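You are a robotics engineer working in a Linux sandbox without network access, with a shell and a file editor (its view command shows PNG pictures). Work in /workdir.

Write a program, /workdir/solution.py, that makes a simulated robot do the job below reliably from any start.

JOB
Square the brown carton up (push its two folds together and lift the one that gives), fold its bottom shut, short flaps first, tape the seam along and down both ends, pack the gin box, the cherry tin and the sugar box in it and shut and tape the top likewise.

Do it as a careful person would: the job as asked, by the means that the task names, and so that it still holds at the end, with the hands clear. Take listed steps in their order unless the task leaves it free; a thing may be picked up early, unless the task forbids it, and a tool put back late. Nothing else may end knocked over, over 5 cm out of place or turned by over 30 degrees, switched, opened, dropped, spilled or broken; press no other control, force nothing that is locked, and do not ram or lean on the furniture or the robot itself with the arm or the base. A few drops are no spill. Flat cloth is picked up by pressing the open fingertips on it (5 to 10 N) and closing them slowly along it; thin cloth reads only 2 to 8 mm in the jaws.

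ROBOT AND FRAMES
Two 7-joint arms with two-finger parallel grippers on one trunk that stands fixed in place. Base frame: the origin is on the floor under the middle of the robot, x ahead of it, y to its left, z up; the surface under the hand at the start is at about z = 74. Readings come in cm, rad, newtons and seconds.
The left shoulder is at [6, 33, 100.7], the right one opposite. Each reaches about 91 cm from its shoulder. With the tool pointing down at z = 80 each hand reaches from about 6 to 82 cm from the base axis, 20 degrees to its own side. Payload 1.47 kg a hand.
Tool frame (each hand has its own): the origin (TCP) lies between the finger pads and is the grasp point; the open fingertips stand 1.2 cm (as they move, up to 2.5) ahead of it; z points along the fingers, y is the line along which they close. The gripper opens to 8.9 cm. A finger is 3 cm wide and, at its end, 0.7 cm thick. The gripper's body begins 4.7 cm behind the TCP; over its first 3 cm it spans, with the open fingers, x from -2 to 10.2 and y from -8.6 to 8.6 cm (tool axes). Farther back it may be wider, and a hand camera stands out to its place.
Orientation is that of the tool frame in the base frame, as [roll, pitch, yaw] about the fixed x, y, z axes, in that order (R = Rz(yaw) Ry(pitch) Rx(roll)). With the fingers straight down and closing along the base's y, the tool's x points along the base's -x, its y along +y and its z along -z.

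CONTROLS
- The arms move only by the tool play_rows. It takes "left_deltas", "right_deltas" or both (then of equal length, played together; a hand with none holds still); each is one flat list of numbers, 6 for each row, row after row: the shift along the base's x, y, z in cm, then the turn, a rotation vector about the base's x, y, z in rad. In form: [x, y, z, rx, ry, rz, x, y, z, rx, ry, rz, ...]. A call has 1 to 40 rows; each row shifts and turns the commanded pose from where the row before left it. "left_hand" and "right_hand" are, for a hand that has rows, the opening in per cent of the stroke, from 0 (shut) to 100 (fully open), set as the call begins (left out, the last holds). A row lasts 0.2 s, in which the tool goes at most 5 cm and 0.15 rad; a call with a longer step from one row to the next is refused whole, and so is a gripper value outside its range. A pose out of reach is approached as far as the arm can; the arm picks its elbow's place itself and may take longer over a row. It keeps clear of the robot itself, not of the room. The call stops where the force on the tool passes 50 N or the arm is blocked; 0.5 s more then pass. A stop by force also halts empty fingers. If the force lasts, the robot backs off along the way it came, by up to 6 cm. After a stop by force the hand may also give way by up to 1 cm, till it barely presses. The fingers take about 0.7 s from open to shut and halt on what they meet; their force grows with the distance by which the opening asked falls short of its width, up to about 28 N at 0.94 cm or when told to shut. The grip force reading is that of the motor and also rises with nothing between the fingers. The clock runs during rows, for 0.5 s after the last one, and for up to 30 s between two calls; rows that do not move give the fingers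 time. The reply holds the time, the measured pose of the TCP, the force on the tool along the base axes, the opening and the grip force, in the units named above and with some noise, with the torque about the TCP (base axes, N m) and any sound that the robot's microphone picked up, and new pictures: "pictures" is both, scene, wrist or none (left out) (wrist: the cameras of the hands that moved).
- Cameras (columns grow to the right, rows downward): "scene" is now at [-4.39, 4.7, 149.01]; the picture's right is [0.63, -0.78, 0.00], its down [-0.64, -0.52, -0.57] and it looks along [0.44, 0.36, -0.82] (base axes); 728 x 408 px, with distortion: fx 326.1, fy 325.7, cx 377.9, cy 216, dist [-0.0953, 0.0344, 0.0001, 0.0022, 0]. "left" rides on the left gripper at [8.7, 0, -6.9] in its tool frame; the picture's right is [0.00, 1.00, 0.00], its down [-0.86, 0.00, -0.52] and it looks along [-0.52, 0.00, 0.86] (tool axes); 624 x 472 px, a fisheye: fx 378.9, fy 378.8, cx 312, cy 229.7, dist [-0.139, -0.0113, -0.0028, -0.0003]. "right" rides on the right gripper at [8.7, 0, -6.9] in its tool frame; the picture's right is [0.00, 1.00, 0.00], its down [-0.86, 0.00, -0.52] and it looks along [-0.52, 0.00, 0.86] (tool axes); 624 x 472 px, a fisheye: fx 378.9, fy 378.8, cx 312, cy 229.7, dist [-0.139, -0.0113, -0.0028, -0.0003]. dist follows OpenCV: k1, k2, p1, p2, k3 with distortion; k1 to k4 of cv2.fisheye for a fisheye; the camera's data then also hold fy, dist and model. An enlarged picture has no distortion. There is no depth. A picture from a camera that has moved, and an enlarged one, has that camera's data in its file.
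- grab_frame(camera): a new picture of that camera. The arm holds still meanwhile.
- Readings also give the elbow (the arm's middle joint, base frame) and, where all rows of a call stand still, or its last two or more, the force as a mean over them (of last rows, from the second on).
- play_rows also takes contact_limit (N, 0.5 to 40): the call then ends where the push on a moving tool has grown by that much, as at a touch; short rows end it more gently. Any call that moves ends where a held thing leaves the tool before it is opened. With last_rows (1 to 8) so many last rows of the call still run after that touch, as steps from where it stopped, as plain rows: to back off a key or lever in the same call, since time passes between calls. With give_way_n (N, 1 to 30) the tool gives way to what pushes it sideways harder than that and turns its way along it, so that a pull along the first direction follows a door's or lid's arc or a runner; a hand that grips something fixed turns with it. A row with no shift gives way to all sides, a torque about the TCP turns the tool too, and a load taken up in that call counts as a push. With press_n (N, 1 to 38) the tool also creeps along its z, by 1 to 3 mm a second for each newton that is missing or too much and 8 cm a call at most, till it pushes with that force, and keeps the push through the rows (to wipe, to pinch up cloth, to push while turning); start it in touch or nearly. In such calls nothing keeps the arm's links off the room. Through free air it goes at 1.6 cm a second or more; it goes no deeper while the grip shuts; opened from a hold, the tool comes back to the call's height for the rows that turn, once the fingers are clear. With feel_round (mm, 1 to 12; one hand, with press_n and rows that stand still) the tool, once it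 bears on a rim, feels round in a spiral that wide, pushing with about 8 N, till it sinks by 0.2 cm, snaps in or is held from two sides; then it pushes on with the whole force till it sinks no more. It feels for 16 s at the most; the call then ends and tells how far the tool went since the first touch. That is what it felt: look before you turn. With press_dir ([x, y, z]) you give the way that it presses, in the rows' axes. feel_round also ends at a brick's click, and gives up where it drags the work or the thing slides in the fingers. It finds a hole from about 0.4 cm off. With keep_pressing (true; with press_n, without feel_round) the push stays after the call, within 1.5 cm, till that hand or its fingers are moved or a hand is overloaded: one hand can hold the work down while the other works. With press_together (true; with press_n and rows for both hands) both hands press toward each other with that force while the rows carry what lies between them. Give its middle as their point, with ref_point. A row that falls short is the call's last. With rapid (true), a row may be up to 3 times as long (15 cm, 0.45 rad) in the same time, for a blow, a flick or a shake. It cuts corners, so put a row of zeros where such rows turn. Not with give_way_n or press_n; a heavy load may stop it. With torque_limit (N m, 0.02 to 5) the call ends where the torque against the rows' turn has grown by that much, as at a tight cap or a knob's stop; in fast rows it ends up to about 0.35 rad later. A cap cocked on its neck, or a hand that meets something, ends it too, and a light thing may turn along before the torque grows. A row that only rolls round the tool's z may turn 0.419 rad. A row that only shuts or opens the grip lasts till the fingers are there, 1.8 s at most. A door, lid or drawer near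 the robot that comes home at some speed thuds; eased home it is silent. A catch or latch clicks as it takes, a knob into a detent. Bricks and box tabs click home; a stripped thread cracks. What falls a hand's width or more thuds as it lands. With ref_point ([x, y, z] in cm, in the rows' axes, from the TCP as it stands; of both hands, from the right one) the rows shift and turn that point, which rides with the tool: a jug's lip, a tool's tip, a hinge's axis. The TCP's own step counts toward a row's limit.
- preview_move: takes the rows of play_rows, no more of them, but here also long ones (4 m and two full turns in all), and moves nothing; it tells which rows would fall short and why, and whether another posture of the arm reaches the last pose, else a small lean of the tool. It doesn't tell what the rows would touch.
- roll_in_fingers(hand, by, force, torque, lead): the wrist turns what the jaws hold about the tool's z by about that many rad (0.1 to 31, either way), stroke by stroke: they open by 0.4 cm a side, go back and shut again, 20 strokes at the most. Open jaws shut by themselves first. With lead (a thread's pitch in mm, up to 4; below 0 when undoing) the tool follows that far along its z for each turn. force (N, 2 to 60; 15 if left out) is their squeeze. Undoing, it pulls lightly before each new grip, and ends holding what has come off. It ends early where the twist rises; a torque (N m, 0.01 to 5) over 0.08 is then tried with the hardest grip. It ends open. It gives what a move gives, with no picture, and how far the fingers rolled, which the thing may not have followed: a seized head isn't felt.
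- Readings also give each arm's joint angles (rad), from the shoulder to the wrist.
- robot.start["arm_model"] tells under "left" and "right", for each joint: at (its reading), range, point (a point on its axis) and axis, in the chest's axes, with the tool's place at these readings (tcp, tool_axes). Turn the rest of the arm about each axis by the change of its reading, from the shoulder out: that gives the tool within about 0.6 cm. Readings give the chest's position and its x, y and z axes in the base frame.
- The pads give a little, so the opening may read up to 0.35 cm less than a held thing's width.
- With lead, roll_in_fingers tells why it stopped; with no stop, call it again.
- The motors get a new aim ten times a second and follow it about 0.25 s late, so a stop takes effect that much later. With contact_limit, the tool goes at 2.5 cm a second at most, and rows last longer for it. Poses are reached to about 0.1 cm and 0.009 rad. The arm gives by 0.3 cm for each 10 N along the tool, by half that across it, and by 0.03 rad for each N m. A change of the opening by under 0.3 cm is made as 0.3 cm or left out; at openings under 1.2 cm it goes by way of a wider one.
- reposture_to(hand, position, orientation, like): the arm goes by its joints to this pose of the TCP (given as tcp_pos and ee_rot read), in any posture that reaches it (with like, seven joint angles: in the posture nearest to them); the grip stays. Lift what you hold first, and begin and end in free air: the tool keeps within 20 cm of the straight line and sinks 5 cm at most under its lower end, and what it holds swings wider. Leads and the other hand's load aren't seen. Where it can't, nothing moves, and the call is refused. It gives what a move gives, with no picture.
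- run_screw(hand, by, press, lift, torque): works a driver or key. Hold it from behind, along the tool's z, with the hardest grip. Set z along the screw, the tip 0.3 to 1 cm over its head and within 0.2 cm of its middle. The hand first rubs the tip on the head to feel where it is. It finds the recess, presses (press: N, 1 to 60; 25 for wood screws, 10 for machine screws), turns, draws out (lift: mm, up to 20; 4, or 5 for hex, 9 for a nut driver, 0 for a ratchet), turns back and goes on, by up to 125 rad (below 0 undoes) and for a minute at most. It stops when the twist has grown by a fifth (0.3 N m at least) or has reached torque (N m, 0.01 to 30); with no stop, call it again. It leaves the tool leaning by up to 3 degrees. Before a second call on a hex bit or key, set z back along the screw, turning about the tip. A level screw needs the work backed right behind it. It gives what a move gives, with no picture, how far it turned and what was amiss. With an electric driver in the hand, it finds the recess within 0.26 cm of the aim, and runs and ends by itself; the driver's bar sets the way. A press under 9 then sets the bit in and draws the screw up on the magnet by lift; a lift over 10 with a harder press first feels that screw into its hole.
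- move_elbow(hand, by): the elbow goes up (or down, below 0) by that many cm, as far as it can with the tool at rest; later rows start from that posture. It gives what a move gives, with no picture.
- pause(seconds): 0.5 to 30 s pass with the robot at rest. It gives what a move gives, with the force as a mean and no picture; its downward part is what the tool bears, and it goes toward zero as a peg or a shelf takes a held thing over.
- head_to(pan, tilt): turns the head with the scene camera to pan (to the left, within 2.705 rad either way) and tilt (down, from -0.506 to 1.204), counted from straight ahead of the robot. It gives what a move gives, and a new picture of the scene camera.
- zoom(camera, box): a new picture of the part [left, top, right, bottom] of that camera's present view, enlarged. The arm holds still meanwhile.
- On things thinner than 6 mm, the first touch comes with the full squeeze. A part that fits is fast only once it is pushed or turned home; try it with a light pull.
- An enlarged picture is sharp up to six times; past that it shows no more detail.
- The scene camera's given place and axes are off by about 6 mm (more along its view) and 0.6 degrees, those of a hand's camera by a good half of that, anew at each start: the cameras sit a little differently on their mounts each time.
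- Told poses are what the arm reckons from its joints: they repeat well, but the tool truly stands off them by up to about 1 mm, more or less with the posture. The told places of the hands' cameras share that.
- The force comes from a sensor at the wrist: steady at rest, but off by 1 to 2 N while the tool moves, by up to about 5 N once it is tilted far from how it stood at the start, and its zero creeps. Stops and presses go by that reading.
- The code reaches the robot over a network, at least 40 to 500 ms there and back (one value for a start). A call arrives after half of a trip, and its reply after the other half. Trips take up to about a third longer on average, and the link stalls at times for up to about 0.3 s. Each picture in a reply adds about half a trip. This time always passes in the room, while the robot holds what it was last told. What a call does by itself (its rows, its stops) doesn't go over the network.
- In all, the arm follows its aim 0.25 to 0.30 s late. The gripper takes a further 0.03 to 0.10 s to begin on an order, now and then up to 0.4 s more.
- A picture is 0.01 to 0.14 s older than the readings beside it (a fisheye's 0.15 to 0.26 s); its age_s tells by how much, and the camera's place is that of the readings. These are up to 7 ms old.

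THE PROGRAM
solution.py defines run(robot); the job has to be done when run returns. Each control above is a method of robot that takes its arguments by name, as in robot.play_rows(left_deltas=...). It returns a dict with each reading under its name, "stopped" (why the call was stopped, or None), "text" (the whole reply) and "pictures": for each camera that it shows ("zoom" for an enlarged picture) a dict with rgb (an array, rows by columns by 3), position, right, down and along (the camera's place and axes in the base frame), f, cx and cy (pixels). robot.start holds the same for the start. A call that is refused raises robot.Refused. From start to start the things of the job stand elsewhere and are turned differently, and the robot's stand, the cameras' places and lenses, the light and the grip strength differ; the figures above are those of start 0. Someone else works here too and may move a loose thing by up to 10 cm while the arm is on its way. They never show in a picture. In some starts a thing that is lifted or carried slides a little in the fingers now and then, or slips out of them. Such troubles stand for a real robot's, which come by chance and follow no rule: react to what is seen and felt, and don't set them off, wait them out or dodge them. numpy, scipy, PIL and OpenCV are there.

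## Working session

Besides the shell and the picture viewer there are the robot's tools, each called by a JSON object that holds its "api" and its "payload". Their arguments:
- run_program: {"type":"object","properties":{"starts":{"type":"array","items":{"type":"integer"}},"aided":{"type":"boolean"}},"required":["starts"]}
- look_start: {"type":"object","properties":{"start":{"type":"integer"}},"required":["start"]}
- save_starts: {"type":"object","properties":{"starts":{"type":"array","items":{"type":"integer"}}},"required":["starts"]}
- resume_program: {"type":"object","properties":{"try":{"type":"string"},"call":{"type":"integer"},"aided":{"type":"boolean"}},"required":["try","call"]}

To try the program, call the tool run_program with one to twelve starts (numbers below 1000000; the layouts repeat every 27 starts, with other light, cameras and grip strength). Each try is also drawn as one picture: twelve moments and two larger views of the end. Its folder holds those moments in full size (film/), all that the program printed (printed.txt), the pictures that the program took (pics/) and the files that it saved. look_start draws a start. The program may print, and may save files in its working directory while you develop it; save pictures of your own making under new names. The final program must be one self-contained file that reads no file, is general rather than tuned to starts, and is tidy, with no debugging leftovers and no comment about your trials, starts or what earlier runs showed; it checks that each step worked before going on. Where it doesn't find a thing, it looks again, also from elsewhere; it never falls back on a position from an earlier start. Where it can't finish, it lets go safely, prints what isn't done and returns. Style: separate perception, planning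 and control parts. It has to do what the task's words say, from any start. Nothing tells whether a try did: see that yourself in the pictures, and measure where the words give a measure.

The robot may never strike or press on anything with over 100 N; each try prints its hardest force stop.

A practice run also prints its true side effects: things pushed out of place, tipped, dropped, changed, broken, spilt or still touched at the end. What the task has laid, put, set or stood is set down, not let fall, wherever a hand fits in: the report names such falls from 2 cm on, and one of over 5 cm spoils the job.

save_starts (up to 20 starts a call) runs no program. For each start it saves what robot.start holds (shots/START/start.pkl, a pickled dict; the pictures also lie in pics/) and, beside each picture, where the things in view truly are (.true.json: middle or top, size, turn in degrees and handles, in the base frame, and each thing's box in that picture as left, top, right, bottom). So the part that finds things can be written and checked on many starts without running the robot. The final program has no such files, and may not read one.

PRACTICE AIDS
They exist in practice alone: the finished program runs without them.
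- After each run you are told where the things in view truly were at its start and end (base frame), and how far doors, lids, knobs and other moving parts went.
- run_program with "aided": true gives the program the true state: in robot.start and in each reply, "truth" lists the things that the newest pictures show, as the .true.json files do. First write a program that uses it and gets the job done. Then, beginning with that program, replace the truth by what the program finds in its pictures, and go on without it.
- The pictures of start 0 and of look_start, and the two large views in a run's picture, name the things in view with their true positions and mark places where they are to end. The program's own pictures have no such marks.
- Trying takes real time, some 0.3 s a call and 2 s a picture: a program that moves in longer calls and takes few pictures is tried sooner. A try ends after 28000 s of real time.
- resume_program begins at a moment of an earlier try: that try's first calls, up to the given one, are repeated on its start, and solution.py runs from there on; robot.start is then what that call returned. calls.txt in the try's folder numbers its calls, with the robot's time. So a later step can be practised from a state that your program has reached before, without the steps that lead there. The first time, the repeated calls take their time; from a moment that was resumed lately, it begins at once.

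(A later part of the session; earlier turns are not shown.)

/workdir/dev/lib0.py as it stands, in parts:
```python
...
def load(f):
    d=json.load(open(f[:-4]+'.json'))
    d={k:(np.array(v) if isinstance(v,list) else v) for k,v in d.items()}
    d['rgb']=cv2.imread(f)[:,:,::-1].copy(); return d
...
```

```bash
cd /workdir && cat src/p2_arm.py src/p3_plan.py src/p4_control.py src/dbg.py; ls src
```

```text
# ================================================================ planning: arm postures

class Arm:
    """Kinematics of one arm, on many postures at once."""

    def __init__(self, start, hand):
        model = start['arm_model'][hand]
        chest, origin = np.array(start['chest axes']).T, np.array(start['chest position'])
        self.rest = np.array(model['at'])
        self.low, self.high = np.array(model['range']).T
        self.points = np.array(model['point']) @ chest.T + origin
        self.axes = np.array([unit(a) for a in model['axis']]) @ chest.T
        self.tcp = chest @ model['tcp'] + origin
        tool = chest @ np.array(model['tool_axes']).T
        self.tool = frame(tool[:, 2], tool[:, 0])
        self.skew = [np.cross(np.eye(3), a) for a in self.axes]

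    def forward(self, q):
        spin, shift = np.tile(np.eye(3), (len(q), 1, 1)), np.zeros((len(q), 3))
        points, axes = np.empty((2, len(q), 7, 3))
        for i, (point, skew) in enumerate(zip(self.points, self.skew)):
            points[:, i], axes[:, i] = spin @ point + shift, spin @ self.axes[i]
            d = (q[:, i] - self.rest[i])[:, None, None]
            spin = spin @ (np.eye(3) + np.sin(d) * skew + (1 - np.cos(d)) * (skew @ skew))
            shift = points[:, i] - spin @ point
        return spin @ self.tcp + shift, spin @ self.tool, points, axes

    def solve(self, pose, q, rounds):
        """Least joint motion to the pose; gives the postures and how far each falls short."""
        for _ in range(rounds):
            p, tool, points, axes = self.forward(q)
            miss = np.hstack([(pose[0] - p) / 30, rotvec(pose[1] @ tool.transpose(0, 2, 1))])
            jt = np.concatenate([np.cross(axes, p[:, None] - points) / 30, axes], axis=2)
            step = (jt @ np.linalg.solve(jt.transpose(0, 2, 1) @ jt + 1e-4 * np.eye(6), miss[..., None]))[..., 0]
            step *= 0.3 / np.maximum(np.abs(step).max(1, keepdims=True), 0.3)
            q = np.clip(q + step, self.low, self.high)
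        return q, 30 * np.abs(miss).max(1)

    def balls(self, q):
        """Centres and radii of balls that hold the links, and of those that hold the hand."""
        p, tool, points, axes = self.forward(q)
        shoulder, upper, elbow, wrist = (points[:, i] for i in (1, 2, 3, 4))
        fore = wrist + axes[:, 4] * np.sum(axes[:, 4] * (elbow - wrist), 1, keepdims=True)
        links = [(elbow + axes[:, 3] * s, 7) for s in (-4, 4)] + [(upper, 7), ((shoulder + upper) / 2, 8)]
        links += [(wrist + axes[:, 5] * s, 5.5) for s in (-3.5, 3.5)]
        links += [(fore + (wrist - fore) * s, 6.5) for s in (0, 0.25, 0.5, 0.75)]
        links += [(p - tool[:, :, 2] * s, 5) for s in (22, 27)]
        parts = [((0, 3, 0), 2.5), ((0, -3, 0), 2.5), ((0, 5.5, -6), 3.2), ((0, -5.5, -6), 3.2),
                 ((8.5, 0, -7.5), 3.2), ((-3, 0, -16), 5), ((0, 0, -12), 5)]
        hand = [(p + tool @ np.array(place, float), r) for place, r in parts]
        return [(np.stack([c for c, _ in group], 1), np.array([r for _, r in group])) for group in (links, hand)]

    def margin(self, q, room, floor=None):
        """Free room (cm) round each posture, joint limits counted in; the hand keeps above floor."""
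        (links, radii), (hand, hand_radii) = self.balls(q)
        every, all_radii = np.concatenate([links, hand], 1), np.r_[radii, hand_radii]
        window = room.left + 1 - every[..., 1] - all_radii
        mast = np.hypot(every[..., 0] + 8, every[..., 1]) - all_radii - 6
        table = links[..., 2] - radii - TABLE - 6
        back = np.maximum(room.back - links[..., 0], links[..., 2] - TABLE - 27) - radii
        limits = 25 * np.minimum(q - self.low, self.high - q)
        stretch = 25 * (q[:, 3:4] - 0.35)
        parts = [window, mast, table, back, limits, stretch]
        if floor is not None:
            parts.append(2 + np.maximum(hand[..., 2] - floor, room.front - 12 - hand[..., 0]) - hand_radii)
        return np.concatenate(parts, 1).min(1)

    def follow(self, q, way, room):
        """The least margin while each posture follows the way in straight lines, and where it ends."""
        worst = self.margin(q, room)
        for a, b in zip(way, way[1:]):
            distance, angle = gap(a, b)
            count = int(max(distance / 3, angle / 0.12)) + 1
            for k in range(1, count + 1):
                q, short = self.solve(between(a, b, k / count), q, 3)
                worst = np.minimum(worst, np.where(short > 0.3, -20 - short, self.margin(q, room)))
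        return worst, q

    def postures(self, pose):
        """Postures that reach the pose, with the elbow in many places."""
        toward = np.radians(bearing(pose[0] - pose[1][:, 2] * 25 - self.points[0]))
        seeds = [[toward + swing, pitch, -swing, 1.8, 0, 1.2, roll] for swing in np.linspace(-1.2, 1.2, 7)
                 for pitch in (-0.4, 0.5) for roll in (-2, 0, 2)]
        q, short = self.solve(pose, np.array(seeds), 40)
        return q[short < 0.05]

    def best_posture(self, way, room, now=None, floor=None):
        """The posture at the way's first pose that leaves most margin on it and on the swing to it."""
        q = self.postures(way[0])
        if not len(q):
            return -np.inf, None
        worst = self.follow(q, way, room)[0]
        cost = 0.5 * np.abs(q[:, [2, 4]]).sum(1)
        if now is not None:
            allowed = max(0.0, 3 - self.margin(now[None], room, floor)[0])
            for share in np.linspace(0.1, 0.9, 9):
                worst = np.minimum(worst, self.margin(now + (q - now) * share, room, floor) + allowed)
            cost += 0.1 * np.abs(q - now).sum(1)
        best = np.argmax(np.minimum(worst, 8) - cost)
        return worst[best], q[best]


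# ================================================================ planning: poses of the hands

STROKE = 8.9
CLEAR = TABLE + 27.0
PARK = {'left': (np.array([23.0, 32.0, 116.0]), frame(-Z, heading(-15))),
        'right': (np.array([23.0, -33.0, 116.0]), frame(-Z, heading(15)))}


# ================================================================ control

class Hands:
    """Moves the two hands and keeps track of the poses that they are told to hold."""

    def __init__(self, robot):
        self.robot, self.reply = robot, robot.start
        self.arms = {hand: Arm(robot.start, hand) for hand in HANDS}
        self.aim = {hand: self.pose(hand) for hand in HANDS}
        self.room = Room(front=20.0, left=max(45.0, self.pose('left')[0][1] + 8), back=62.0)
        self.heard = ''

    def pose(self, hand):
        return (np.array(self.reply[hand + '_tcp_pos'], float),
                Rotation.from_euler('xyz', self.reply[hand + '_ee_rot']).as_matrix())

    def force(self, hand):
        return np.array(self.reply[hand + '_wrist_force'], float)

    def width(self, hand):
        return self.reply[hand + '_gripper_width']

    def joints(self, hand):
        return np.array(self.reply[hand + '_joint angles'], float)

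    def move(self, left=None, right=None, step=3.0, turn_step=0.14, grip=None, rest=0, **options):
        """Both hands go through their lists of poses in step. False if a touch ended the move."""
        ways = {hand: way for hand, way in zip(HANDS, (left, right)) if way is not None}
        now, rows = dict(self.aim), {hand: [] for hand in ways}
        for poses in zip(*ways.values()):
            deltas = {hand: np.r_[pose[0] - now[hand][0], rotvec(pose[1] @ now[hand][1].T)]
                      for hand, pose in zip(ways, poses)}
            count = max(max(np.linalg.norm(d[:3]) / step, np.linalg.norm(d[3:]) / turn_step) for d in deltas.values())
            count = max(1, int(np.ceil(count - 1e-6)))
            for hand, pose in zip(ways, poses):
                rows[hand] += [deltas[hand] / count] * count
                now[hand] = pose
        rows = {hand: np.array(r + [np.zeros(6)] * rest) for hand, r in rows.items()}
        for hand, width in (grip or {}).items():
            options[hand + '_hand'] = float(np.clip(width / STROKE * 100, 0, 100))
        for first in range(0, len(next(iter(rows.values()))), 40):
            part = {hand + '_deltas': r[first:first + 40].ravel().round(5).tolist() for hand, r in rows.items()}
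            self.reply = self.robot.play_rows(**part, **options)
            self.heard += ' '.join(line for line in self.reply['text'].split('\n') if 'heard' in line)
            if self.reply['stopped']:
                self.aim = {hand: self.pose(hand) for hand in HANDS}
                if 'contact_limit' in options:
                    return False
                raise Trouble('a move was stopped: ' + str(self.reply['stopped']))
        self.aim = now
        return True

    def go(self, hand, *way, width=None, **options):
        return self.move(**{hand: way}, grip=None if width is None else {hand: width}, **options)

    def nudge(self, hand, by, **options):
        return self.go(hand, shifted(self.aim[hand], by), **options)

    def swing(self, hand, way, floor=CLEAR):
        """Goes by the joints to the way's first pose, in a posture from which the whole way can be followed."""
        margin, q = self.arms[hand].best_posture(way, self.room, self.joints(hand), floor)
        log('swing', hand, margin, q)
        if margin < -3:
            raise Trouble(f'the {hand} arm has no posture for its next move')
        position, tool = way[0]
        self.reply = self.robot.reposture_to(hand=hand, position=position.tolist(), like=q.tolist(),
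                                             orientation=Rotation.from_matrix(tool).as_euler('xyz').tolist())
        self.aim[hand] = self.pose(hand)
        if self.reply['stopped']:
            raise Trouble('a move was stopped: ' + str(self.reply['stopped']))


import pickle
np.set_printoptions(precision=2,suppress=True,linewidth=200)
def log(*a): print(*[(round(float(x),2) if isinstance(x,(float,np.floating)) else x) for x in a])
def show(h,tag=''):
    L=h.reply
    print(tag,'t',L['time_s'],*[f"| {k[0]} {L[k+'_tcp_pos']} F{L[k+'_wrist_force']} w{L[k+'_gripper_width']}" for k in HANDS])
def truth(h,tag='',cam='scene',quiet=False):
    r=h.robot.grab_frame(camera=cam); T={t['name']:t for t in r['truth']}
    s=' '.join(f"{n[13:].replace(' flap','').replace('bottom','B').replace('top','T').replace(' ','')}={t['now']:.0f}" for n,t in sorted(T.items()) if 'now' in t)
    c=T.get('brown carton')
    if not quiet: print('  #',tag,s,'|',c and (c['centre'],c['yaw'],c['tilt']))
    return T
dbg.py
e.py
mk.sh
p0_base.py
p1_see.py
p2_arm.py
p3_plan.py
p4_control.py
```

```bash
cd /workdir && cat dev/lib1.py; cat src/e.py; ls runs | tail -70 | tr '\n' ' '
```

```text
X=np.array([1.,0,0]); Y=np.array([0,1.,0])
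def clamp_pose(C,n,half,d,lean=20,ahead=1.7):
    # n: outward normal of wall, d: approach direction in wall plane
    l=np.radians(lean); R=tool(d*np.cos(l)-n*np.sin(l),n)
    return C+n*half+R[:,0]*1.0-R[:,2]*ahead,R
def carry(b,C0,C1,w,n=12,**kw):
    way={h:[(C0+(C1-C0)*k/n+rv(w*k/n)@(b.cmd[h][0]-C0),rv(w*k/n)@b.cmd[h][1]) for k in range(1,n+1)] for h in b.cmd}
    return both(b,way['left'],way['right'],**kw)
def squeeze(b,n,F=8):
    for i in range(12):
        f=(b.force('left')-b.force('right'))@n/2
        if f>F-1: return True
        d=.5 if f<1.5 else (F-f)/16
        both(b,[(b.cmd['left'][0]-n*d,None)],[(b.cmd['right'][0]+n*d,None)],step=.3); b.show('sq')
def box(b,tag=''):
    T=truth(b,tag)
    F=np.array(T['brown carton']['centre']); B=np.array(T['brown carton back wall']['centre'])
    L=np.array(T['brown carton left wall']['centre']); Rr=np.array(T['brown carton right wall']['centre'])
    return (F+B+L+Rr)/4,unit(L-Rr),T
def hold(b,h,n=3,grip=None): return b.play({h:[np.zeros(6)]*n},{} if grip is None else {h:grip})
def ahead(w): return -3+np.sqrt(30.25-(w/2-.87)**2)
def foldpose(H,out,deg,lean,r=7.):
    f=np.radians(deg); l=np.radians(lean)
    d=Z*np.cos(f)-out*np.sin(f); o=Z*np.sin(f)+out*np.cos(f)
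    R=tool(-Z*np.cos(l)-out*np.sin(l),out); x=R[:,0]
    c=H+d*r+o*.18+x*1.45 if x@o>0 else H+d*(r-2.9)+o*.18-x*1.45
    return tip(c,R,2.43)
GUN0=dict(H=np.array([52.2,-23.2,76.9]),yaw=-2.)
def err(b,h,tag=''):
    p,R=b.pose(h); q,Q=b.cmd[h]; print(tag,h,'err',p-q,np.degrees(rlog(R@Q.T)),b.last[h+'_joint angles'],b.last[h+'_wrist_force'])
def preview(b,h,way):
    rows=b.rows(h,way,12,.4); r=b.r.preview_move(**{h+'_deltas':[round(float(x),5) for x in np.ravel(rows[:40])]}); return len(rows),r['text']
def gcmd(roller,F,force):
    u=F[:,0]; f=np.asarray(force,float); fu=u*(f@u)
    return hand(np.asarray(roller)-fu*.03-(f-fu)*.22,F)
def slip(b,tag=''):
    r=b.r.grab_frame(camera='right'); t=[t for t in r['truth'] if 'gun' in t['name']]
    if not t: print('nogun'); return
    t=t[0]; p,R=b.pose('right'); F=R@RG.T
    c=F.T@(np.array(t['centre'])-p)+PG; h=F.T@(np.array(t['handles'][0])-p)+PG; d=c-h
    print('  slip',tag,'h',h,'about v %.1f about w %.1f'%(np.degrees(np.arctan2(d[2],d[0])),np.degrees(np.arctan2(d[1],d[0]))-10.4))
def run(robot):
    h=Hands(robot)
    for k in HANDS: h.swing(k,[PARK[k]],TABLE+12)
    r=robot.head_to(pan=-0.45,tilt=0.55)
    cam=np.array(r['pictures']['scene']['position']); P=np.array([36,-20,112.]); d=unit(P+Z*8-cam); side=unit(np.cross(Z,d)); down=np.cross(side,d)
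    out=[]
    for x,ws in((d,(0,3.5,6.3,8.9)),(side,(6.3,))):
        R=frame(down,x); h.swing('right',[(P,R)],TABLE+12)
        for w in ws:
            h.go('right',(P,R),width=w,rest=5)
            v=View(robot.grab_frame(camera='scene')['pictures']['scene']); u=v.project(P-R[:,2]*9); s=v.focal[0]*.36
            z=robot.zoom(camera='scene',box=[int(u[0]-s),int(u[1]-s),int(u[0]+s),int(u[1]+s)])
            out.append((z['pictures']['zoom'],h.pose('right'),h.width('right')))
    pickle.dump(out,open('hand.pkl','wb'))
003_start0 004_start0 005_start0 006_start20 007_start20 008_start20 009_start20 010_start20 011_start20 012_start20 013_start20 014_start20 015_start20 016_start20 017_start20 018_start20 019_start20 020_start20 021_start20 022_start20 023_start20 024_start20 025_start20 026_start20 027_start20 028_start20 029_start18 029_start22 029_start7 030_start0 030_start1 030_start10 030_start11 030_start12 030_start2 030_start3 030_start4 030_start5 030_start6 030_start8 030_start9 031_start13 031_start14 031_start15 031_start16 031_start17 031_start19 031_start20 031_start21 031_start23 031_start24 031_start25 031_start26 032_start7 033_start7 
```

```bash
cd /workdir && for r in 016 017 018 019 020 022 026 028; do echo "=== $r"; awk '/^def run/{f=1} f' runs/${r}_start20/solution.py; done
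```

```text
=== 016
def run(robot):
    b=Bot(robot)
    e=np.array([0,-1.,0]); a=np.cross(Z,e)
    pl,Rl=b.cmd['left']; tl=pl+Rl[:,2]*2.5
    p0=b.cmd['right'][0].copy(); f0=np.radians(78)
    b.show(); truth(b)
    for deg in(85,92,100,108,116,124,130):
        f=np.radians(deg)
        R=tool(-Z+e*np.tan(np.radians(deg-60)),a)
        both(b,[tip(tl+Z*.1,R)],[(p0+16*(e*(np.cos(f)-np.cos(f0))+Z*(np.sin(f)-np.sin(f0))),None)],step=.6); b.show(deg); truth(b)
    for deg in(120,110,100,90,80,70,60):
        f=np.radians(deg)
        b.go('right',p0+16*(e*(np.cos(f)-np.cos(f0))+Z*(np.sin(f)-np.sin(f0))),step=.6); b.show(deg); truth(b)
    robot.pause(seconds=10); truth(b)
=== 017
def run(robot):
    b=Bot(robot)
    e=np.array([0,-1.,0]); a=np.cross(Z,e)
    b.show(); truth(b)
    for k in range(7):
        b.go('right',b.cmd['right'][0]+e*1.5+Z*1.6,step=.6); b.show(k); truth(b)
    robot.pause(seconds=10); truth(b)
    robot.pause(seconds=30); truth(b)
=== 018
def run(robot):
    b=Bot(robot)
    T=truth(b)
    L=np.array(T['brown carton left wall']['centre']); Rr=np.array(T['brown carton right wall']['centre'])
    C=(L+Rr)/2; n=unit((L-Rr)*[1,1,0]); a=np.cross(n,Z)
    b.go('left',b.cmd['left'][0]+[0,0,10]); b.go('left',b.cmd['left'][0]+[-5,-5,12],tool(-Z,X))
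    def dirn(p): return a*np.sin(np.radians(p))-Z*np.cos(np.radians(p))
    C1=np.array([52,5,74+13.05+.3])
    for h,s in(('left',1),('right',-1)):
        way=[clamp_pose(C+Z*18,n*s,15,dirn(60)),clamp_pose(C,n*s,12.2,dirn(60)),clamp_pose(C1+Z*4,n*s,12.2,dirn(15)),clamp_pose(C1,n*s,12.2,dirn(-30))]
        repost(b,h,way,52)
    both(b,[clamp_pose(C,n,14.2,dirn(60))],[clamp_pose(C,-n,14.2,dirn(60))],grip={'left':60,'right':60},step=3); b.show(); truth(b)
    squeeze(b,n); truth(b)
    robot.grab_frame(camera='left'); robot.grab_frame(camera='right')
    Cm=np.r_[C1[:2],91]
    carry(b,C,Cm,np.zeros(3),1); b.show(); truth(b)
    carry(b,Cm,Cm,n*np.pi/4,6); b.show(); truth(b)
    carry(b,Cm,Cm,n*np.pi/4,6); b.show(); truth(b)
    carry(b,Cm,C1,np.zeros(3),1,step=1); b.show(); truth(b)
    both(b,[(b.cmd['left'][0]+n*3,None)],[(b.cmd['right'][0]-n*3,None)],step=.5); b.show(); truth(b)
=== 019
def run(robot):
    b=Bot(robot)
    T=truth(b)
    L=np.array(T['brown carton left wall']['centre']); Rr=np.array(T['brown carton right wall']['centre'])
    C=(L+Rr)/2; n=unit((L-Rr)*[1,1,0]); a=np.cross(n,Z)
    print(T['brown carton left bottom flap'],T['brown carton back bottom flap'])
    def P(s,deg,r=6.):
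        f=np.radians(deg); H=C+n*s*12.2+Z*4.7
        d=Z*np.cos(f)-n*s*np.sin(f); o=Z*np.sin(f)+n*s*np.cos(f)
        R=tool(-Z-n*s*.15,n*s)
        return tip(H+d*r+o*.2+n*s*1.1,R)
    both(b,[(P(1,-20)[0],P(1,-20)[1])],[P(-1,-20)],grip={'left':0,'right':0})
    for deg in(15,30,60,90,105,120,135,145):
        both(b,[P(1,deg)],[P(-1,deg)],step=.8); b.show(deg); truth(b)
    for k in range(4):
        both(b,[(b.cmd['left'][0]+Z*2.5,None)],[(b.cmd['right'][0]+Z*2.5,None)],step=.8); b.show(k); truth(b)
    both(b,[(b.cmd['left'][0]+Z*8+n*4,None)],[(b.cmd['right'][0]+Z*8-n*4,None)],step=2); truth(b)
    robot.pause(seconds=10); truth(b)
=== 020
def run(robot):
    b=Bot(robot)
    C,n,T=box(b); a=np.cross(n,Z); a=unit(a*[1,1,0])
    b.go('left',[45,28,112],tool(-Z,Y))
    top=C[2]+13.1
    P=np.r_[(C-a*8.2)[:2],top-2.2]; R=tool(-Z,-n)
    w=np.arctan2(np.cross(-a,-Y)[2],-a@-Y); C1=np.array([52,5,C[2]])
    way=[(C+(C1-C)*k/6+Rz(w*k/6)@(P-C)+Z*.6,Rz(w*k/6)@R) for k in range(7)]
    repost(b,'right',[(P+Z*10,R)]+way)
    b.go('right',P,R,grip=50); hold(b,'right',4,0); b.show('pinch')
    b.path('right',way,step=1.5); b.show('turned'); truth(b)
    b.go('right',way[-1][0]-Z*.6); hold(b,'right',3,50); b.go('right',way[-1][0]+Z*8)
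    C,n,T=box(b); n=unit(n*[1,1,0]); n=n*np.sign(n[0]); m=np.cross(Z,n); print(C,n)
    def P(s,deg,x,r=6.):
        f=np.radians(deg); H=C+m*s*8.2+Z*5.1+n*x
        d=Z*np.cos(f)-m*s*np.sin(f); o=Z*np.sin(f)+m*s*np.cos(f)
        R=tool(-Z-m*s*.2,m*s)
        return tip(H+d*r+o*.2+m*s*1.4+Z*.25,R)
    repost(b,'left',[(P(1,-20,-7)[0]+Z*8,P(1,-20,-7)[1]),P(1,90,-7)],52)
    repost(b,'right',[(P(-1,-20,6)[0]+Z*8,P(-1,-20,6)[1]),P(-1,90,6)],52)
    both(b,[P(1,-20,-7)],[P(-1,-20,6)],grip={'left':0,'right':0})
    for deg in(0,15,30,60,80,90):
        both(b,[P(1,deg,-7)],[P(-1,deg,6)],step=.8); b.show(deg); truth(b)
    zoomat(b,'scene',C+Z*8,50)
=== 022
def run(robot):
    b=Bot(robot)
    C,n,T=box(b); n=unit(n*[1,1,0]); n=n*np.sign(n[0]); m=np.cross(Z,n); print(C,n)
    def P(s,deg): return foldpose(C+m*s*8.2+Z*5.1,m*s,deg,28)
    for h,s in(('left',1),('right',-1)): repost(b,h,[(P(s,-15)[0]+Z*8,P(s,-15)[1]),P(s,90)],52)
    both(b,[P(1,-15)],[P(-1,-15)],grip={'left':0,'right':0})
    for degs in((0,15),(30,45,62),(75,90),(96,),(100,)):
        both(b,[P(1,d) for d in degs],[P(-1,d) for d in degs],step=.8); b.show(degs); truth(b)
    degs=(80,62,45,30); both(b,[P(1,d) for d in degs],[P(-1,d) for d in degs],step=1.5); 
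    both(b,[(b.cmd['left'][0]+Z*6+m*3,None)],[(b.cmd['right'][0]+Z*10-m*12,None)])
    C,n,T=box(b); n=unit(n*[1,1,0]); n=n*np.sign(n[0]); m=np.cross(Z,n); print(C,n)
    l=np.radians(18); RL=tool(-Z*np.cos(l)+n*np.sin(l),-n)
    def HP(h,w): return tip(C-n*10+Z*(5.28+h)-RL[:,0]*1.45,RL,ahead(w))
    repost(b,'left',[HP(10,6),HP(0,6)],52)
    b.go('left',*HP(5.5,6),grip=67); b.go('left',*HP(2,6),step=.7); b.show(); truth(b)
    b.go('left',*HP(0,4),grip=45,step=.5); b.show(); truth(b)
    for k in range(3):
        if b.force('left')[2]>17: break
        b.go('left',b.cmd['left'][0]-Z*.25); b.show(); truth(b)
    robot.grab_frame(camera='left')
    H=GUN0['H']; G=Rz(np.radians(GUN0['yaw']))
    P,R=H+G@PG,G@RG
    far=C+n*14; near=C-n*14
    way=[(P+Z*20,R),(P,R),(P+Z*20,R),hand(far,gun_frame(-n,0)),hand(far+Z*7,gun_frame(-n,40)),hand(near+Z*7,gun_frame(-n,40)),hand(near,gun_frame(-n,50))]
    repost(b,'right',way)
    b.go('right',P+Z*2,R,grip=55); b.go('right',P-Z*.3,R,contact_limit=4,step=.3); hold(b,'right',5,0); b.show('grip')
    b.go('right',P+Z*2,R,step=.5);b.go('right',P+Z*25,R)
    b.go('right',*hand(far+n*2+Z*10,gun_frame(-n,5))); b.show('over'); gun(b)
    zoomat(b,'scene',far+Z*12,40); robot.grab_frame(camera='left')
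    b.go('right',*hand(far+n*1.5,gun_frame(-n,5)),step=1.5); R_(b,'down');
    b.go('right',*hand(far-n*2,gun_frame(-n,5)),step=.2,contact_limit=3); R_(b,'touch'); truth(b)
    print((b.cmd['right'][0]-hand(C,gun_frame(-n,5))[0])@n)
    zoomat(b,'scene',far+Z*8,40); robot.grab_frame(camera='right')
=== 026
def run(robot):
    b=Bot(robot)
    C=np.array([51.95,4.95,87.1]); n=X
    F=gun_frame(-n,7); W=C+n*13.35
    b.go('right',*hand(W+n*1.0,F)); b.go('right',*gcmd(W,F,n*3),step=.4); R_(b,'wall')
    b.go('right',*gcmd(W+Z*5.3,F,n*3),step=.5); R_(b,'up')
    E=C+n*12.1+Z*5.3
    for a,l,f in((30,8,3),(60,10,5),(90,12,9)):
        d=n*np.cos(np.radians(a))+Z*np.sin(np.radians(a))
        b.go('right',*gcmd(E+1.25*d,gun_frame(-n,l),d*f),step=.4,turn=.04); R_(b,f'arc{a}')
    F=gun_frame(-n,12)
    b.go('right',*gcmd(E+Z*1.25-n*5,F,Z*12),step=.5); R_(b,'top')
    b.go('left',b.cmd['left'][0]+Z*4,step=.5); R_(b,'leftoff'); truth(b)
    RL=tool(-Z-Y*.5,Y); q=C+Y*6+Z*5.3
    b.path('left',[(b.cmd['left'][0]+Y*12+Z*2,None),tip(q+Z*5+Y*3,RL)],grip=60); err(b,'left')
    b.go('left',*tip(q+Z*1.5,RL,2.3)); 
    for k in range(8):
        b.go('left',b.cmd['left'][0]-Z*.3)
        if b.force('left')[2]>6: break
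    b.show(); robot.grab_frame(camera='left')
    for x in(12,18,23):
        b.go('right',*gcmd(E+Z*1.25-n*x,F,Z*10),step=1); R_(b,'top')
    truth(b); robot.grab_frame(camera='left'); zoomat(b,'scene',C+Z*5,40)
    for l in(20,30,40,50,60):
        print(l,preview(b,'right',[hand(C-n*15+Z*7,gun_frame(-n,l)),hand(C-n*14,gun_frame(-n,l))]))
=== 028
def run(robot):
    b=Bot(robot)
    C=np.array([51.95,4.95,87.1]); n=X
    slip(b)
    RL=b.cmd['left'][1]; print(RL); q=C+Y*6.6+Z*5.3+X*3
    b.go('left',*tip(q+Z*1.6,RL),grip=0)
    for k in range(8):
        b.go('left',b.cmd['left'][0]-Z*.3)
        if b.force('left')[2]>8: break
    b.show(); slip(b)
    E=C-n*12.3+Z*5.3; r=1.2
    b.go('right',*gcmd(E+Z*r+n*10,gun_frame(-n,12),Z*8),step=1); R_(b,'top')
    b.go('right',*gcmd(E+Z*r+n*2,gun_frame(-n,12),Z*8),step=1); R_(b,'top'); slip(b)
    F=gun_frame(-n,50)
    b.path('right',[gcmd(E+Z*r+n*2,gun_frame(-n,l),Z*f) for l,f in((20,6),(30,4),(40,3.5),(50,3))],turn=.07); R_(b,'lean'); slip(b); robot.grab_frame(camera='left')
    for a in(0,30,60,90):
        d=-n*np.sin(np.radians(a))+Z*np.cos(np.radians(a))
        b.go('right',*gcmd(E+r*d,F,d*3.5),step=.4); R_(b,f'arc{a}')
    slip(b)
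    for z in(2,4,5.5):
        b.go('right',*gcmd(E-n*r-Z*z,F,-n*3.5),step=.5); R_(b,f'down{z}')
    robot.grab_frame(camera='left'); slip(b)
    for l in(45,41,37,33,29):
        b.go('right',*gcmd(E-n*r-Z*5.5,gun_frame(-n,l),-n*3),turn=.05); R_(b,f'cut{l}')
        if 'snap' in b.last['text']: break
    b.go('right',b.cmd['right'][0]-n*3,step=.5); R_(b,'away'); robot.grab_frame(camera='left')
    b.go('right',b.cmd['right'][0]-Y*12,step=1); R_(b,'away'); robot.grab_frame(camera='left'); truth(b); slip(b)
    zoomat(b,'scene',C+Z*5-n*6,40)
```

```bash
cd /workdir && cat dev/lib0.py | head -150; grep -n "def gun_frame" -A25 runs/028_start20/solution.py; cat runs/028_start20/printed.txt | head -80; python3 -c "
import pickle
L=pickle.load(open('dev/layouts.pkl','rb'))
for s in sorted(L):
    r,t=L[s]; print(s,' '.join('%s%.0f'%(k[0],v) for k,v in r.items()),'|',' | '.join('%s %.0f %.0f %.0f'%(n.split()[0],v['x'],v['y'],v['yaw']) for n,v in t.items()))
"
```

```text
import numpy as np, cv2, json, pickle
from scipy.spatial.transform import Rotation as Rot
def unit(v):
    v=np.asarray(v,float); return v/np.linalg.norm(v)
def rv(v): return Rot.from_rotvec(np.asarray(v,float)).as_matrix()
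def rlog(R): return Rot.from_matrix(R).as_rotvec()
def Rz(a): return rv([0,0,a])
def tool(z,x):
    z=unit(z); x=np.asarray(x,float); x=unit(x-z*(x@z)); return np.column_stack([x,np.cross(z,x),z])
DOWN=tool([0,0,-1],[-1,0,0])
class Bot:
    def __init__(s,robot):
        s.r=robot; s.last=robot.start; s.cmd={}
        for h in('left','right'): s.cmd[h]=s.pose(h)
    def pose(s,h):
        return np.array(s.last[h+'_tcp_pos'],float),Rot.from_euler('xyz',s.last[h+'_ee_rot']).as_matrix()
    def force(s,h): return np.array(s.last[h+'_wrist_force'])
    def rows(s,h,way,step,turn):
        p,R=s.cmd[h]; out=[]
        for q,Q in way:
            q=np.asarray(q,float); Q=R if Q is None else Q
            w=rlog(Q@R.T); n=max(1,int(np.ceil(max(np.linalg.norm(q-p)/step,np.linalg.norm(w)/turn))))
            out+=[np.r_[(q-p)/n,w/n]]*n; p,R=q,Q
        return out
    def play(s,rows,grip={},**kw):
        n=max(len(v) for v in rows.values())
        rows={h:list(v)+[np.zeros(6)]*(n-len(v)) for h,v in rows.items()}
        pics=kw.pop('pictures',None)
        for i in range(0,n,40):
            a=dict(kw)
            for h,v in rows.items():
                a[h+'_deltas']=[round(float(x),5) for x in np.ravel(v[i:i+40])]
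                if h in grip: a[h+'_hand']=grip[h]
            if pics and i+40>=n: a['pictures']=pics
            s.last=s.r.play_rows(**a)
            for h,v in rows.items():
                p,R=s.cmd[h]
                for d in v[i:i+40]: p=p+d[:3]; R=rv(d[3:])@R
                s.cmd[h]=(p,R)
            if s.last['stopped'] or 'commanded pose is now' in s.last['text']:
                print('STOP',str(s.last['stopped'])[:95])
                for h in rows: s.cmd[h]=s.pose(h)
                return False
        return True
    def go(s,h,p,R=None,grip=None,step=3.,turn=.14,**kw):
        return s.play({h:s.rows(h,[(p,R)],step,turn)},{} if grip is None else {h:grip},**kw)
    def path(s,h,way,grip=None,step=3.,turn=.14,**kw):
        return s.play({h:s.rows(h,way,step,turn)},{} if grip is None else {h:grip},**kw)
    def show(s,tag=''):
        L=s.last
        print(tag,'t',L['time_s'],*[f"| {h[0]} {L[h+'_tcp_pos']} F{L[h+'_wrist_force']} w{L[h+'_gripper_width']}" for h in('left','right')])
def project(pic,P):
    P=np.atleast_2d(np.asarray(P,float))-pic['position']
    x,y,z=P@pic['right'],P@pic['down'],P@pic['along']
    k=pic.get('dist'); m=pic.get('model')
    if m=='fisheye':
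        r=np.hypot(x,y)+1e-12; t=np.arctan2(r,z); d=t*(1+k[0]*t**2+k[1]*t**4+k[2]*t**6+k[3]*t**8)
        u,v=x/r*d,y/r*d
    else:
        u,v=x/z,y/z
        if k is not None:
            r2=u*u+v*v; g=1+k[0]*r2+k[1]*r2**2+k[4]*r2**3
            u,v=u*g+2*k[2]*u*v+k[3]*(r2+2*u*u), v*g+k[2]*(r2+2*v*v)+2*k[3]*u*v
    return np.column_stack([pic['cx']+pic['f']*u,pic['cy']+pic.get('fy',pic['f'])*v])
def rays(pic,uv):
    uv=np.atleast_2d(np.asarray(uv,float))
    u=(uv[:,0]-pic['cx'])/pic['f']; v=(uv[:,1]-pic['cy'])/pic.get('fy',pic['f'])
    k=pic.get('dist'); m=pic.get('model')
    if m=='fisheye':
        d=np.hypot(u,v)+1e-12; t=d.copy()
        for _ in range(10):
            f=t*(1+k[0]*t**2+k[1]*t**4+k[2]*t**6+k[3]*t**8)-d
            t=t-f/np.maximum(1+3*k[0]*t**2+5*k[1]*t**4+7*k[2]*t**6+9*k[3]*t**8,.1)
        x,y,z=u/d*np.sin(t),v/d*np.sin(t),np.cos(t)
    else:
        x,y=u.copy(),v.copy()
        if k is not None:
            for _ in range(10):
                r2=x*x+y*y; g=1+k[0]*r2+k[1]*r2**2+k[4]*r2**3
                x,y=(u-2*k[2]*x*y-k[3]*(r2+2*x*x))/g,(v-k[2]*(r2+2*y*y)-2*k[3]*x*y)/g
        z=np.ones_like(x)
    D=np.outer(x,pic['right'])+np.outer(y,pic['down'])+np.outer(z,pic['along'])
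    return D/np.linalg.norm(D,axis=1,keepdims=True)
def onplane(pic,uv,z):
    D=rays(pic,uv); return pic['position']+D*((z-pic['position'][2])/D[:,2])[:,None]
def load(f):
    d=json.load(open(f[:-4]+'.json'))
    d={k:(np.array(v) if isinstance(v,list) else v) for k,v in d.items()}
    d['rgb']=cv2.imread(f)[:,:,::-1].copy(); return d
def ortho(pic,o,ex,ey,nx,ny,res):
    X,Y=np.meshgrid(np.arange(nx)*res,np.arange(ny)*res)
    P=np.asarray(o)+X.reshape(-1,1)*np.asarray(ex)+Y.reshape(-1,1)*np.asarray(ey)
    uv=project(pic,P).reshape(ny,nx,2).astype(np.float32)
    return cv2.remap(pic['rgb'],uv[...,0],uv[...,1],cv2.INTER_LINEAR)
def triang(obs):
    A=np.zeros((3,3));b=np.zeros(3)
    for pic,uv in obs:
        d=rays(pic,uv)[0]; M=np.eye(3)-np.outer(d,d); A+=M; b+=M@pic['position']
    p=np.linalg.solve(A,b); return p,[np.round(project(pic,p)[0]-uv,1) for pic,uv in obs]
np.set_printoptions(precision=2,suppress=True)
def truth(b,tag='',cam='scene'):
    r=b.r.grab_frame(camera=cam); T={t['name']:t for t in r['truth']}
    s=' '.join(f"{n[13:].replace(' flap','').replace('bottom','B').replace('top','T').replace(' ','')}={t['now']:.0f}" for n,t in sorted(T.items()) if 'now' in t)
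    c=T.get('brown carton'); i=T.get('brown carton inside')
    print('  #',tag,s,'|',c and (c['centre'],c['yaw'],c['tilt']),i and i['top'])
    return T
def both(b,wl,wr,step=2.,turn=.12,grip={},**kw):
    rows={'left':[],'right':[]}; cur=dict(b.cmd)
    for a,c in zip(wl,wr):
        tg={'left':a,'right':c}; d={}
        for h in tg:
            p,R=cur[h]; q,Q=tg[h] if tg[h] is not None else (p,R); Q=R if Q is None else Q; q=np.asarray(q,float)
            d[h]=np.r_[q-p,rlog(Q@R.T)]; cur[h]=(q,Q)
        n=max(1,int(np.ceil(max(max(np.linalg.norm(v[:3])/step,np.linalg.norm(v[3:])/turn) for v in d.values()))))
        for h in d: rows[h]+=[d[h]/n]*n
    return b.play(rows,grip,**kw)
Z=np.array([0,0,1.])
def tip(p,R,ahead=2.5): return np.asarray(p,float)-R[:,2]*ahead,R
179:def gun_frame(travel,lean):
180-    t=unit(travel); w=np.cross(Z,t); l=np.radians(lean); u=-Z*np.cos(l)-t*np.sin(l)
181-    return np.column_stack([u,np.cross(w,u),w])
182-def gun(b,tag='',cam='scene'):
183-    r=b.r.grab_frame(camera=cam)
184-    t=[t for t in r['truth'] if 'gun' in t['name']]
185-    if not t: print(tag,'no gun'); return None
186-    t=t[0]; print('  g',tag,t['centre'],t['yaw'],t['tilt'],t['handles']); return t
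187-GAM=np.radians(45); RG=tool([np.sin(GAM),0,-np.cos(GAM)],[1,0,1]); PG=np.array([4.4,0,-.2])
188-def hand(roller,F): return np.asarray(roller)+F@(PG-ROLLER),F@RG
189-def zoomat(b,cam,P,size):
190-    pic=b.r.grab_frame(camera=cam)['pictures'][cam]; u,v=project(pic,P)[0]; H,W=pic['rgb'].shape[:2]
191-    w=size*pic['f']/np.linalg.norm(np.asarray(P)-pic['position'])/2; h=w*H/W
192-    u=np.clip(u,w,W-w); v=np.clip(v,h,H-h)
193-    return b.r.zoom(camera=cam,box=[int(u-w),int(v-h),int(u+w),int(v+h)])
194-def R_(b,tag): 
195-    L=b.last; print(tag,L['time_s'],'r',L['right_tcp_pos'],'F',L['right_wrist_force'],'T',L['right_ft_torque'],L['right_gripper_width'],[l for l in L['text'].split('\n') if 'sound' in l or 'heard' in l])
196-X=np.array([1.,0,0]); Y=np.array([0,1.,0])
197-def clamp_pose(C,n,half,d,lean=20,ahead=1.7):
198-    # n: outward normal of wall, d: approach direction in wall plane
199-    l=np.radians(lean); R=tool(d*np.cos(l)-n*np.sin(l),n)
200-    return C+n*half+R[:,0]*1.0-R[:,2]*ahead,R
201-def carry(b,C0,C1,w,n=12,**kw):
202-    way={h:[(C0+(C1-C0)*k/n+rv(w*k/n)@(b.cmd[h][0]-C0),rv(w*k/n)@b.cmd[h][1]) for k in range(1,n+1)] for h in b.cmd}
203-    return both(b,way['left'],way['right'],**kw)
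204-def squeeze(b,n,F=8):
  slip  h [ 0.08 -0.03 -0.08] about v -0.6 about w 0.2
[[-0.82  0.49  0.28]
 [ 0.47  0.87 -0.14]
 [-0.31  0.01 -0.95]]
 t 257.9 | l [54.31, 11.85, 95.1] F[-3.7, 1.1, 9.9] w0.0 | r [57.33, 5.79, 112.98] F[0.4, -1.2, 3.4] w2.21
  slip  h [ 0.08 -0.01 -0.1 ] about v -0.0 about w 0.2
top 261.2 r [48.51, 5.36, 113.03] F [1.5, -1.5, 6.4] T [0.08, -0.13, 0.04] 2.21 ['heard: rip, rip']
top 263.6 r [40.52, 5.34, 113.04] F [1.6, -0.7, 7.6] T [0.17, -0.15, 0.04] 2.21 ['heard: rip, rip']
  slip  h [ 0.14  0.   -0.69] about v 4.6 about w 0.2
lean 267.1 r [28.57, 5.43, 107.99] F [-0.3, -1.4, 5.0] T [0.03, -0.56, 0.11] 2.21 ['heard: rip']
  slip  h [ 0.14 -0.07 -0.67] about v 5.0 about w 0.7
arc0 269.9 r [26.57, 5.4, 107.9] F [-1.5, -1.4, 4.2] T [-0.04, -0.29, 0.1] 2.21 []
arc30 271.1 r [26.34, 5.5, 107.64] F [0.5, -1.3, -3.8] T [0.1, 0.4, 0.13] 2.21 ['heard: rip']
arc60 272.1 r [26.16, 5.49, 107.52] F [0.7, -1.4, -3.9] T [0.12, 0.4, 0.16] 2.21 []
arc90 273.1 r [26.2, 5.5, 107.19] F [0.6, -1.2, -3.9] T [0.11, 0.4, 0.14] 2.21 []
  slip  h [ 0.14  0.09 -0.72] about v 5.1 about w -0.7
down2 275.1 r [26.22, 5.48, 105.21] F [0.4, -1.2, -3.9] T [0.1, 0.41, 0.13] 2.21 []
down4 276.7 r [26.19, 5.43, 103.2] F [0.6, -1.4, -4.0] T [0.13, 0.39, 0.16] 2.21 []
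down5.5 278.1 r [26.21, 5.5, 101.71] F [0.7, -1.3, -3.8] T [0.1, 0.41, 0.15] 2.21 []
  slip  h [ 0.15  0.06 -0.72] about v 5.2 about w -0.0
cut45 280.2 r [27.4, 5.52, 102.77] F [0.4, -1.2, -3.9] T [0.11, 0.39, 0.13] 2.21 []
cut41 281.4 r [28.61, 5.45, 103.46] F [0.4, -1.4, -3.9] T [0.12, 0.35, 0.11] 2.21 []
cut37 282.8 r [29.85, 5.51, 104.15] F [-2.6, -1.2, -3.4] T [0.08, 0.74, 0.12] 2.21 ['heard: snap']
away 284.8 r [26.87, 5.45, 104.17] F [0.6, -1.3, -3.6] T [0.1, 0.37, 0.12] 2.21 []
away 288.4 r [26.85, -6.52, 104.14] F [0.2, -0.9, -3.8] T [0.09, 0.36, 0.08] 2.21 []
  #  backB=90 backT=-0 backwall=92 frontB=90 frontT=1 leftB=101 leftT=0 leftwall=88 rightwall=88 | ([51.9, -3.4, 87.1], 0.0, 90) [51.9, 4.7, 91.6]
  slip  h [ 0.1   0.04 -0.63] about v 4.4 about w -0.2
0 f28 l59 b78 | flat 43 15 -69 | tape 45 -14 -11 | gin 55 53 -90 | sugar 64 52 -66 | cherry 40 45 -0
1 f38 l53 b84 | flat 58 4 -89 | tape 53 -25 0 | gin 71 45 -51 | sugar 48 39 71 | cherry 77 31 3
2 f38 l47 b74 | flat 57 2 -97 | tape 53 -29 6 | gin 70 40 -8 | sugar 45 34 -67 | cherry 55 36 -4
3 f38 l56 b79 | flat 49 15 -83 | tape 63 -19 -3 | gin 68 42 59 | sugar 51 41 3 | cherry 44 50 3
4 f37 l52 b80 | flat 57 6 -115 | tape 53 -24 10 | gin 64 35 18 | sugar 43 42 45 | cherry 65 46 5
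5 f39 l48 b88 | flat 54 0 -76 | tape 58 -24 -17 | gin 67 34 -89 | sugar 51 40 -62 | cherry 51 30 -8
6 f32 l45 b78 | flat 54 4 -59 | tape 49 -31 12 | gin 59 31 -1 | sugar 46 34 -78 | cherry 57 40 4
7 f42 l46 b91 | flat 62 3 -89 | tape 58 -28 -1 | gin 80 39 39 | sugar 49 28 -79 | cherry 67 37 -2
8 f48 l47 b98 | flat 63 2 -75 | tape 59 -25 -9 | gin 81 40 14 | sugar 56 30 -20 | cherry 61 42 6
9 f43 l48 b91 | flat 64 2 -99 | tape 66 -29 6 | gin 67 32 -19 | sugar 52 32 -89 | cherry 57 42 6
10 f40 l53 b90 | flat 59 8 -90 | tape 55 -23 -2 | gin 72 42 -85 | sugar 81 43 -80 | cherry 56 40 -2
11 f38 l53 b83 | flat 61 11 -95 | tape 60 -23 -5 | gin 70 41 58 | sugar 44 40 -0 | cherry 56 39 -1
12 f32 l51 b76 | flat 54 5 -74 | tape 49 -23 -6 | gin 65 41 -48 | sugar 40 34 -45 | cherry 52 45 -5
13 f36 l51 b86 | flat 57 7 -101 | tape 51 -24 -2 | gin 75 41 21 | sugar 42 39 -70 | cherry 51 44 5
14 f47 l51 b94 | flat 65 7 -61 | tape 62 -26 14 | gin 75 39 -41 | sugar 54 36 -89 | cherry 62 44 5
15 f49 l52 b88 | flat 64 9 -109 | tape 67 -27 -1 | gin 73 43 -10 | sugar 59 45 -2 | cherry 60 37 10
16 f37 l50 b76 | flat 58 9 -80 | tape 51 -19 -10 | gin 66 40 85 | sugar 44 41 -20 | cherry 57 38 2
17 f32 l51 b78 | flat 53 5 -75 | tape 49 -23 3 | gin 72 43 -75 | sugar 44 32 -4 | cherry 44 40 10
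18 f18 l58 b66 | flat 38 16 -92 | tape 38 -10 -19 | gin 59 54 2 | sugar 29 46 6 | cherry 40 51 1
19 f44 l45 b86 | flat 66 1 -89 | tape 57 -24 -12 | gin 76 26 -3 | sugar 51 27 69 | cherry 64 33 7
20 f36 l52 b85 | flat 56 9 -89 | tape 51 -22 -1 | gin 67 41 -82 | sugar 40 37 83 | cherry 58 37 -1
21 f22 l56 b69 | flat 39 11 -97 | tape 44 -22 15 | gin 62 33 85 | sugar 38 46 85 | cherry 49 44 -5
22 f42 l47 b78 | flat 62 0 -111 | tape 65 -29 15 | gin 82 40 -31 | sugar 57 38 74 | cherry 69 30 4
23 f36 l52 b78 | flat 53 8 -71 | tape 54 -20 -6 | gin 66 45 1 | sugar 45 40 62 | cherry 59 34 0
24 f32 l53 b82 | flat 48 10 -94 | tape 48 -20 -11 | gin 71 33 -94 | sugar 43 38 26 | cherry 53 47 3
25 f47 l51 b89 | flat 59 7 -90 | tape 62 -24 -4 | gin 82 43 23 | sugar 60 35 10 | cherry 70 37 3
26 f31 l52 b80 | flat 52 12 -101 | tape 45 -22 -2 | gin 71 45 47 | sugar 42 45 62 | cherry 59 47 11
```

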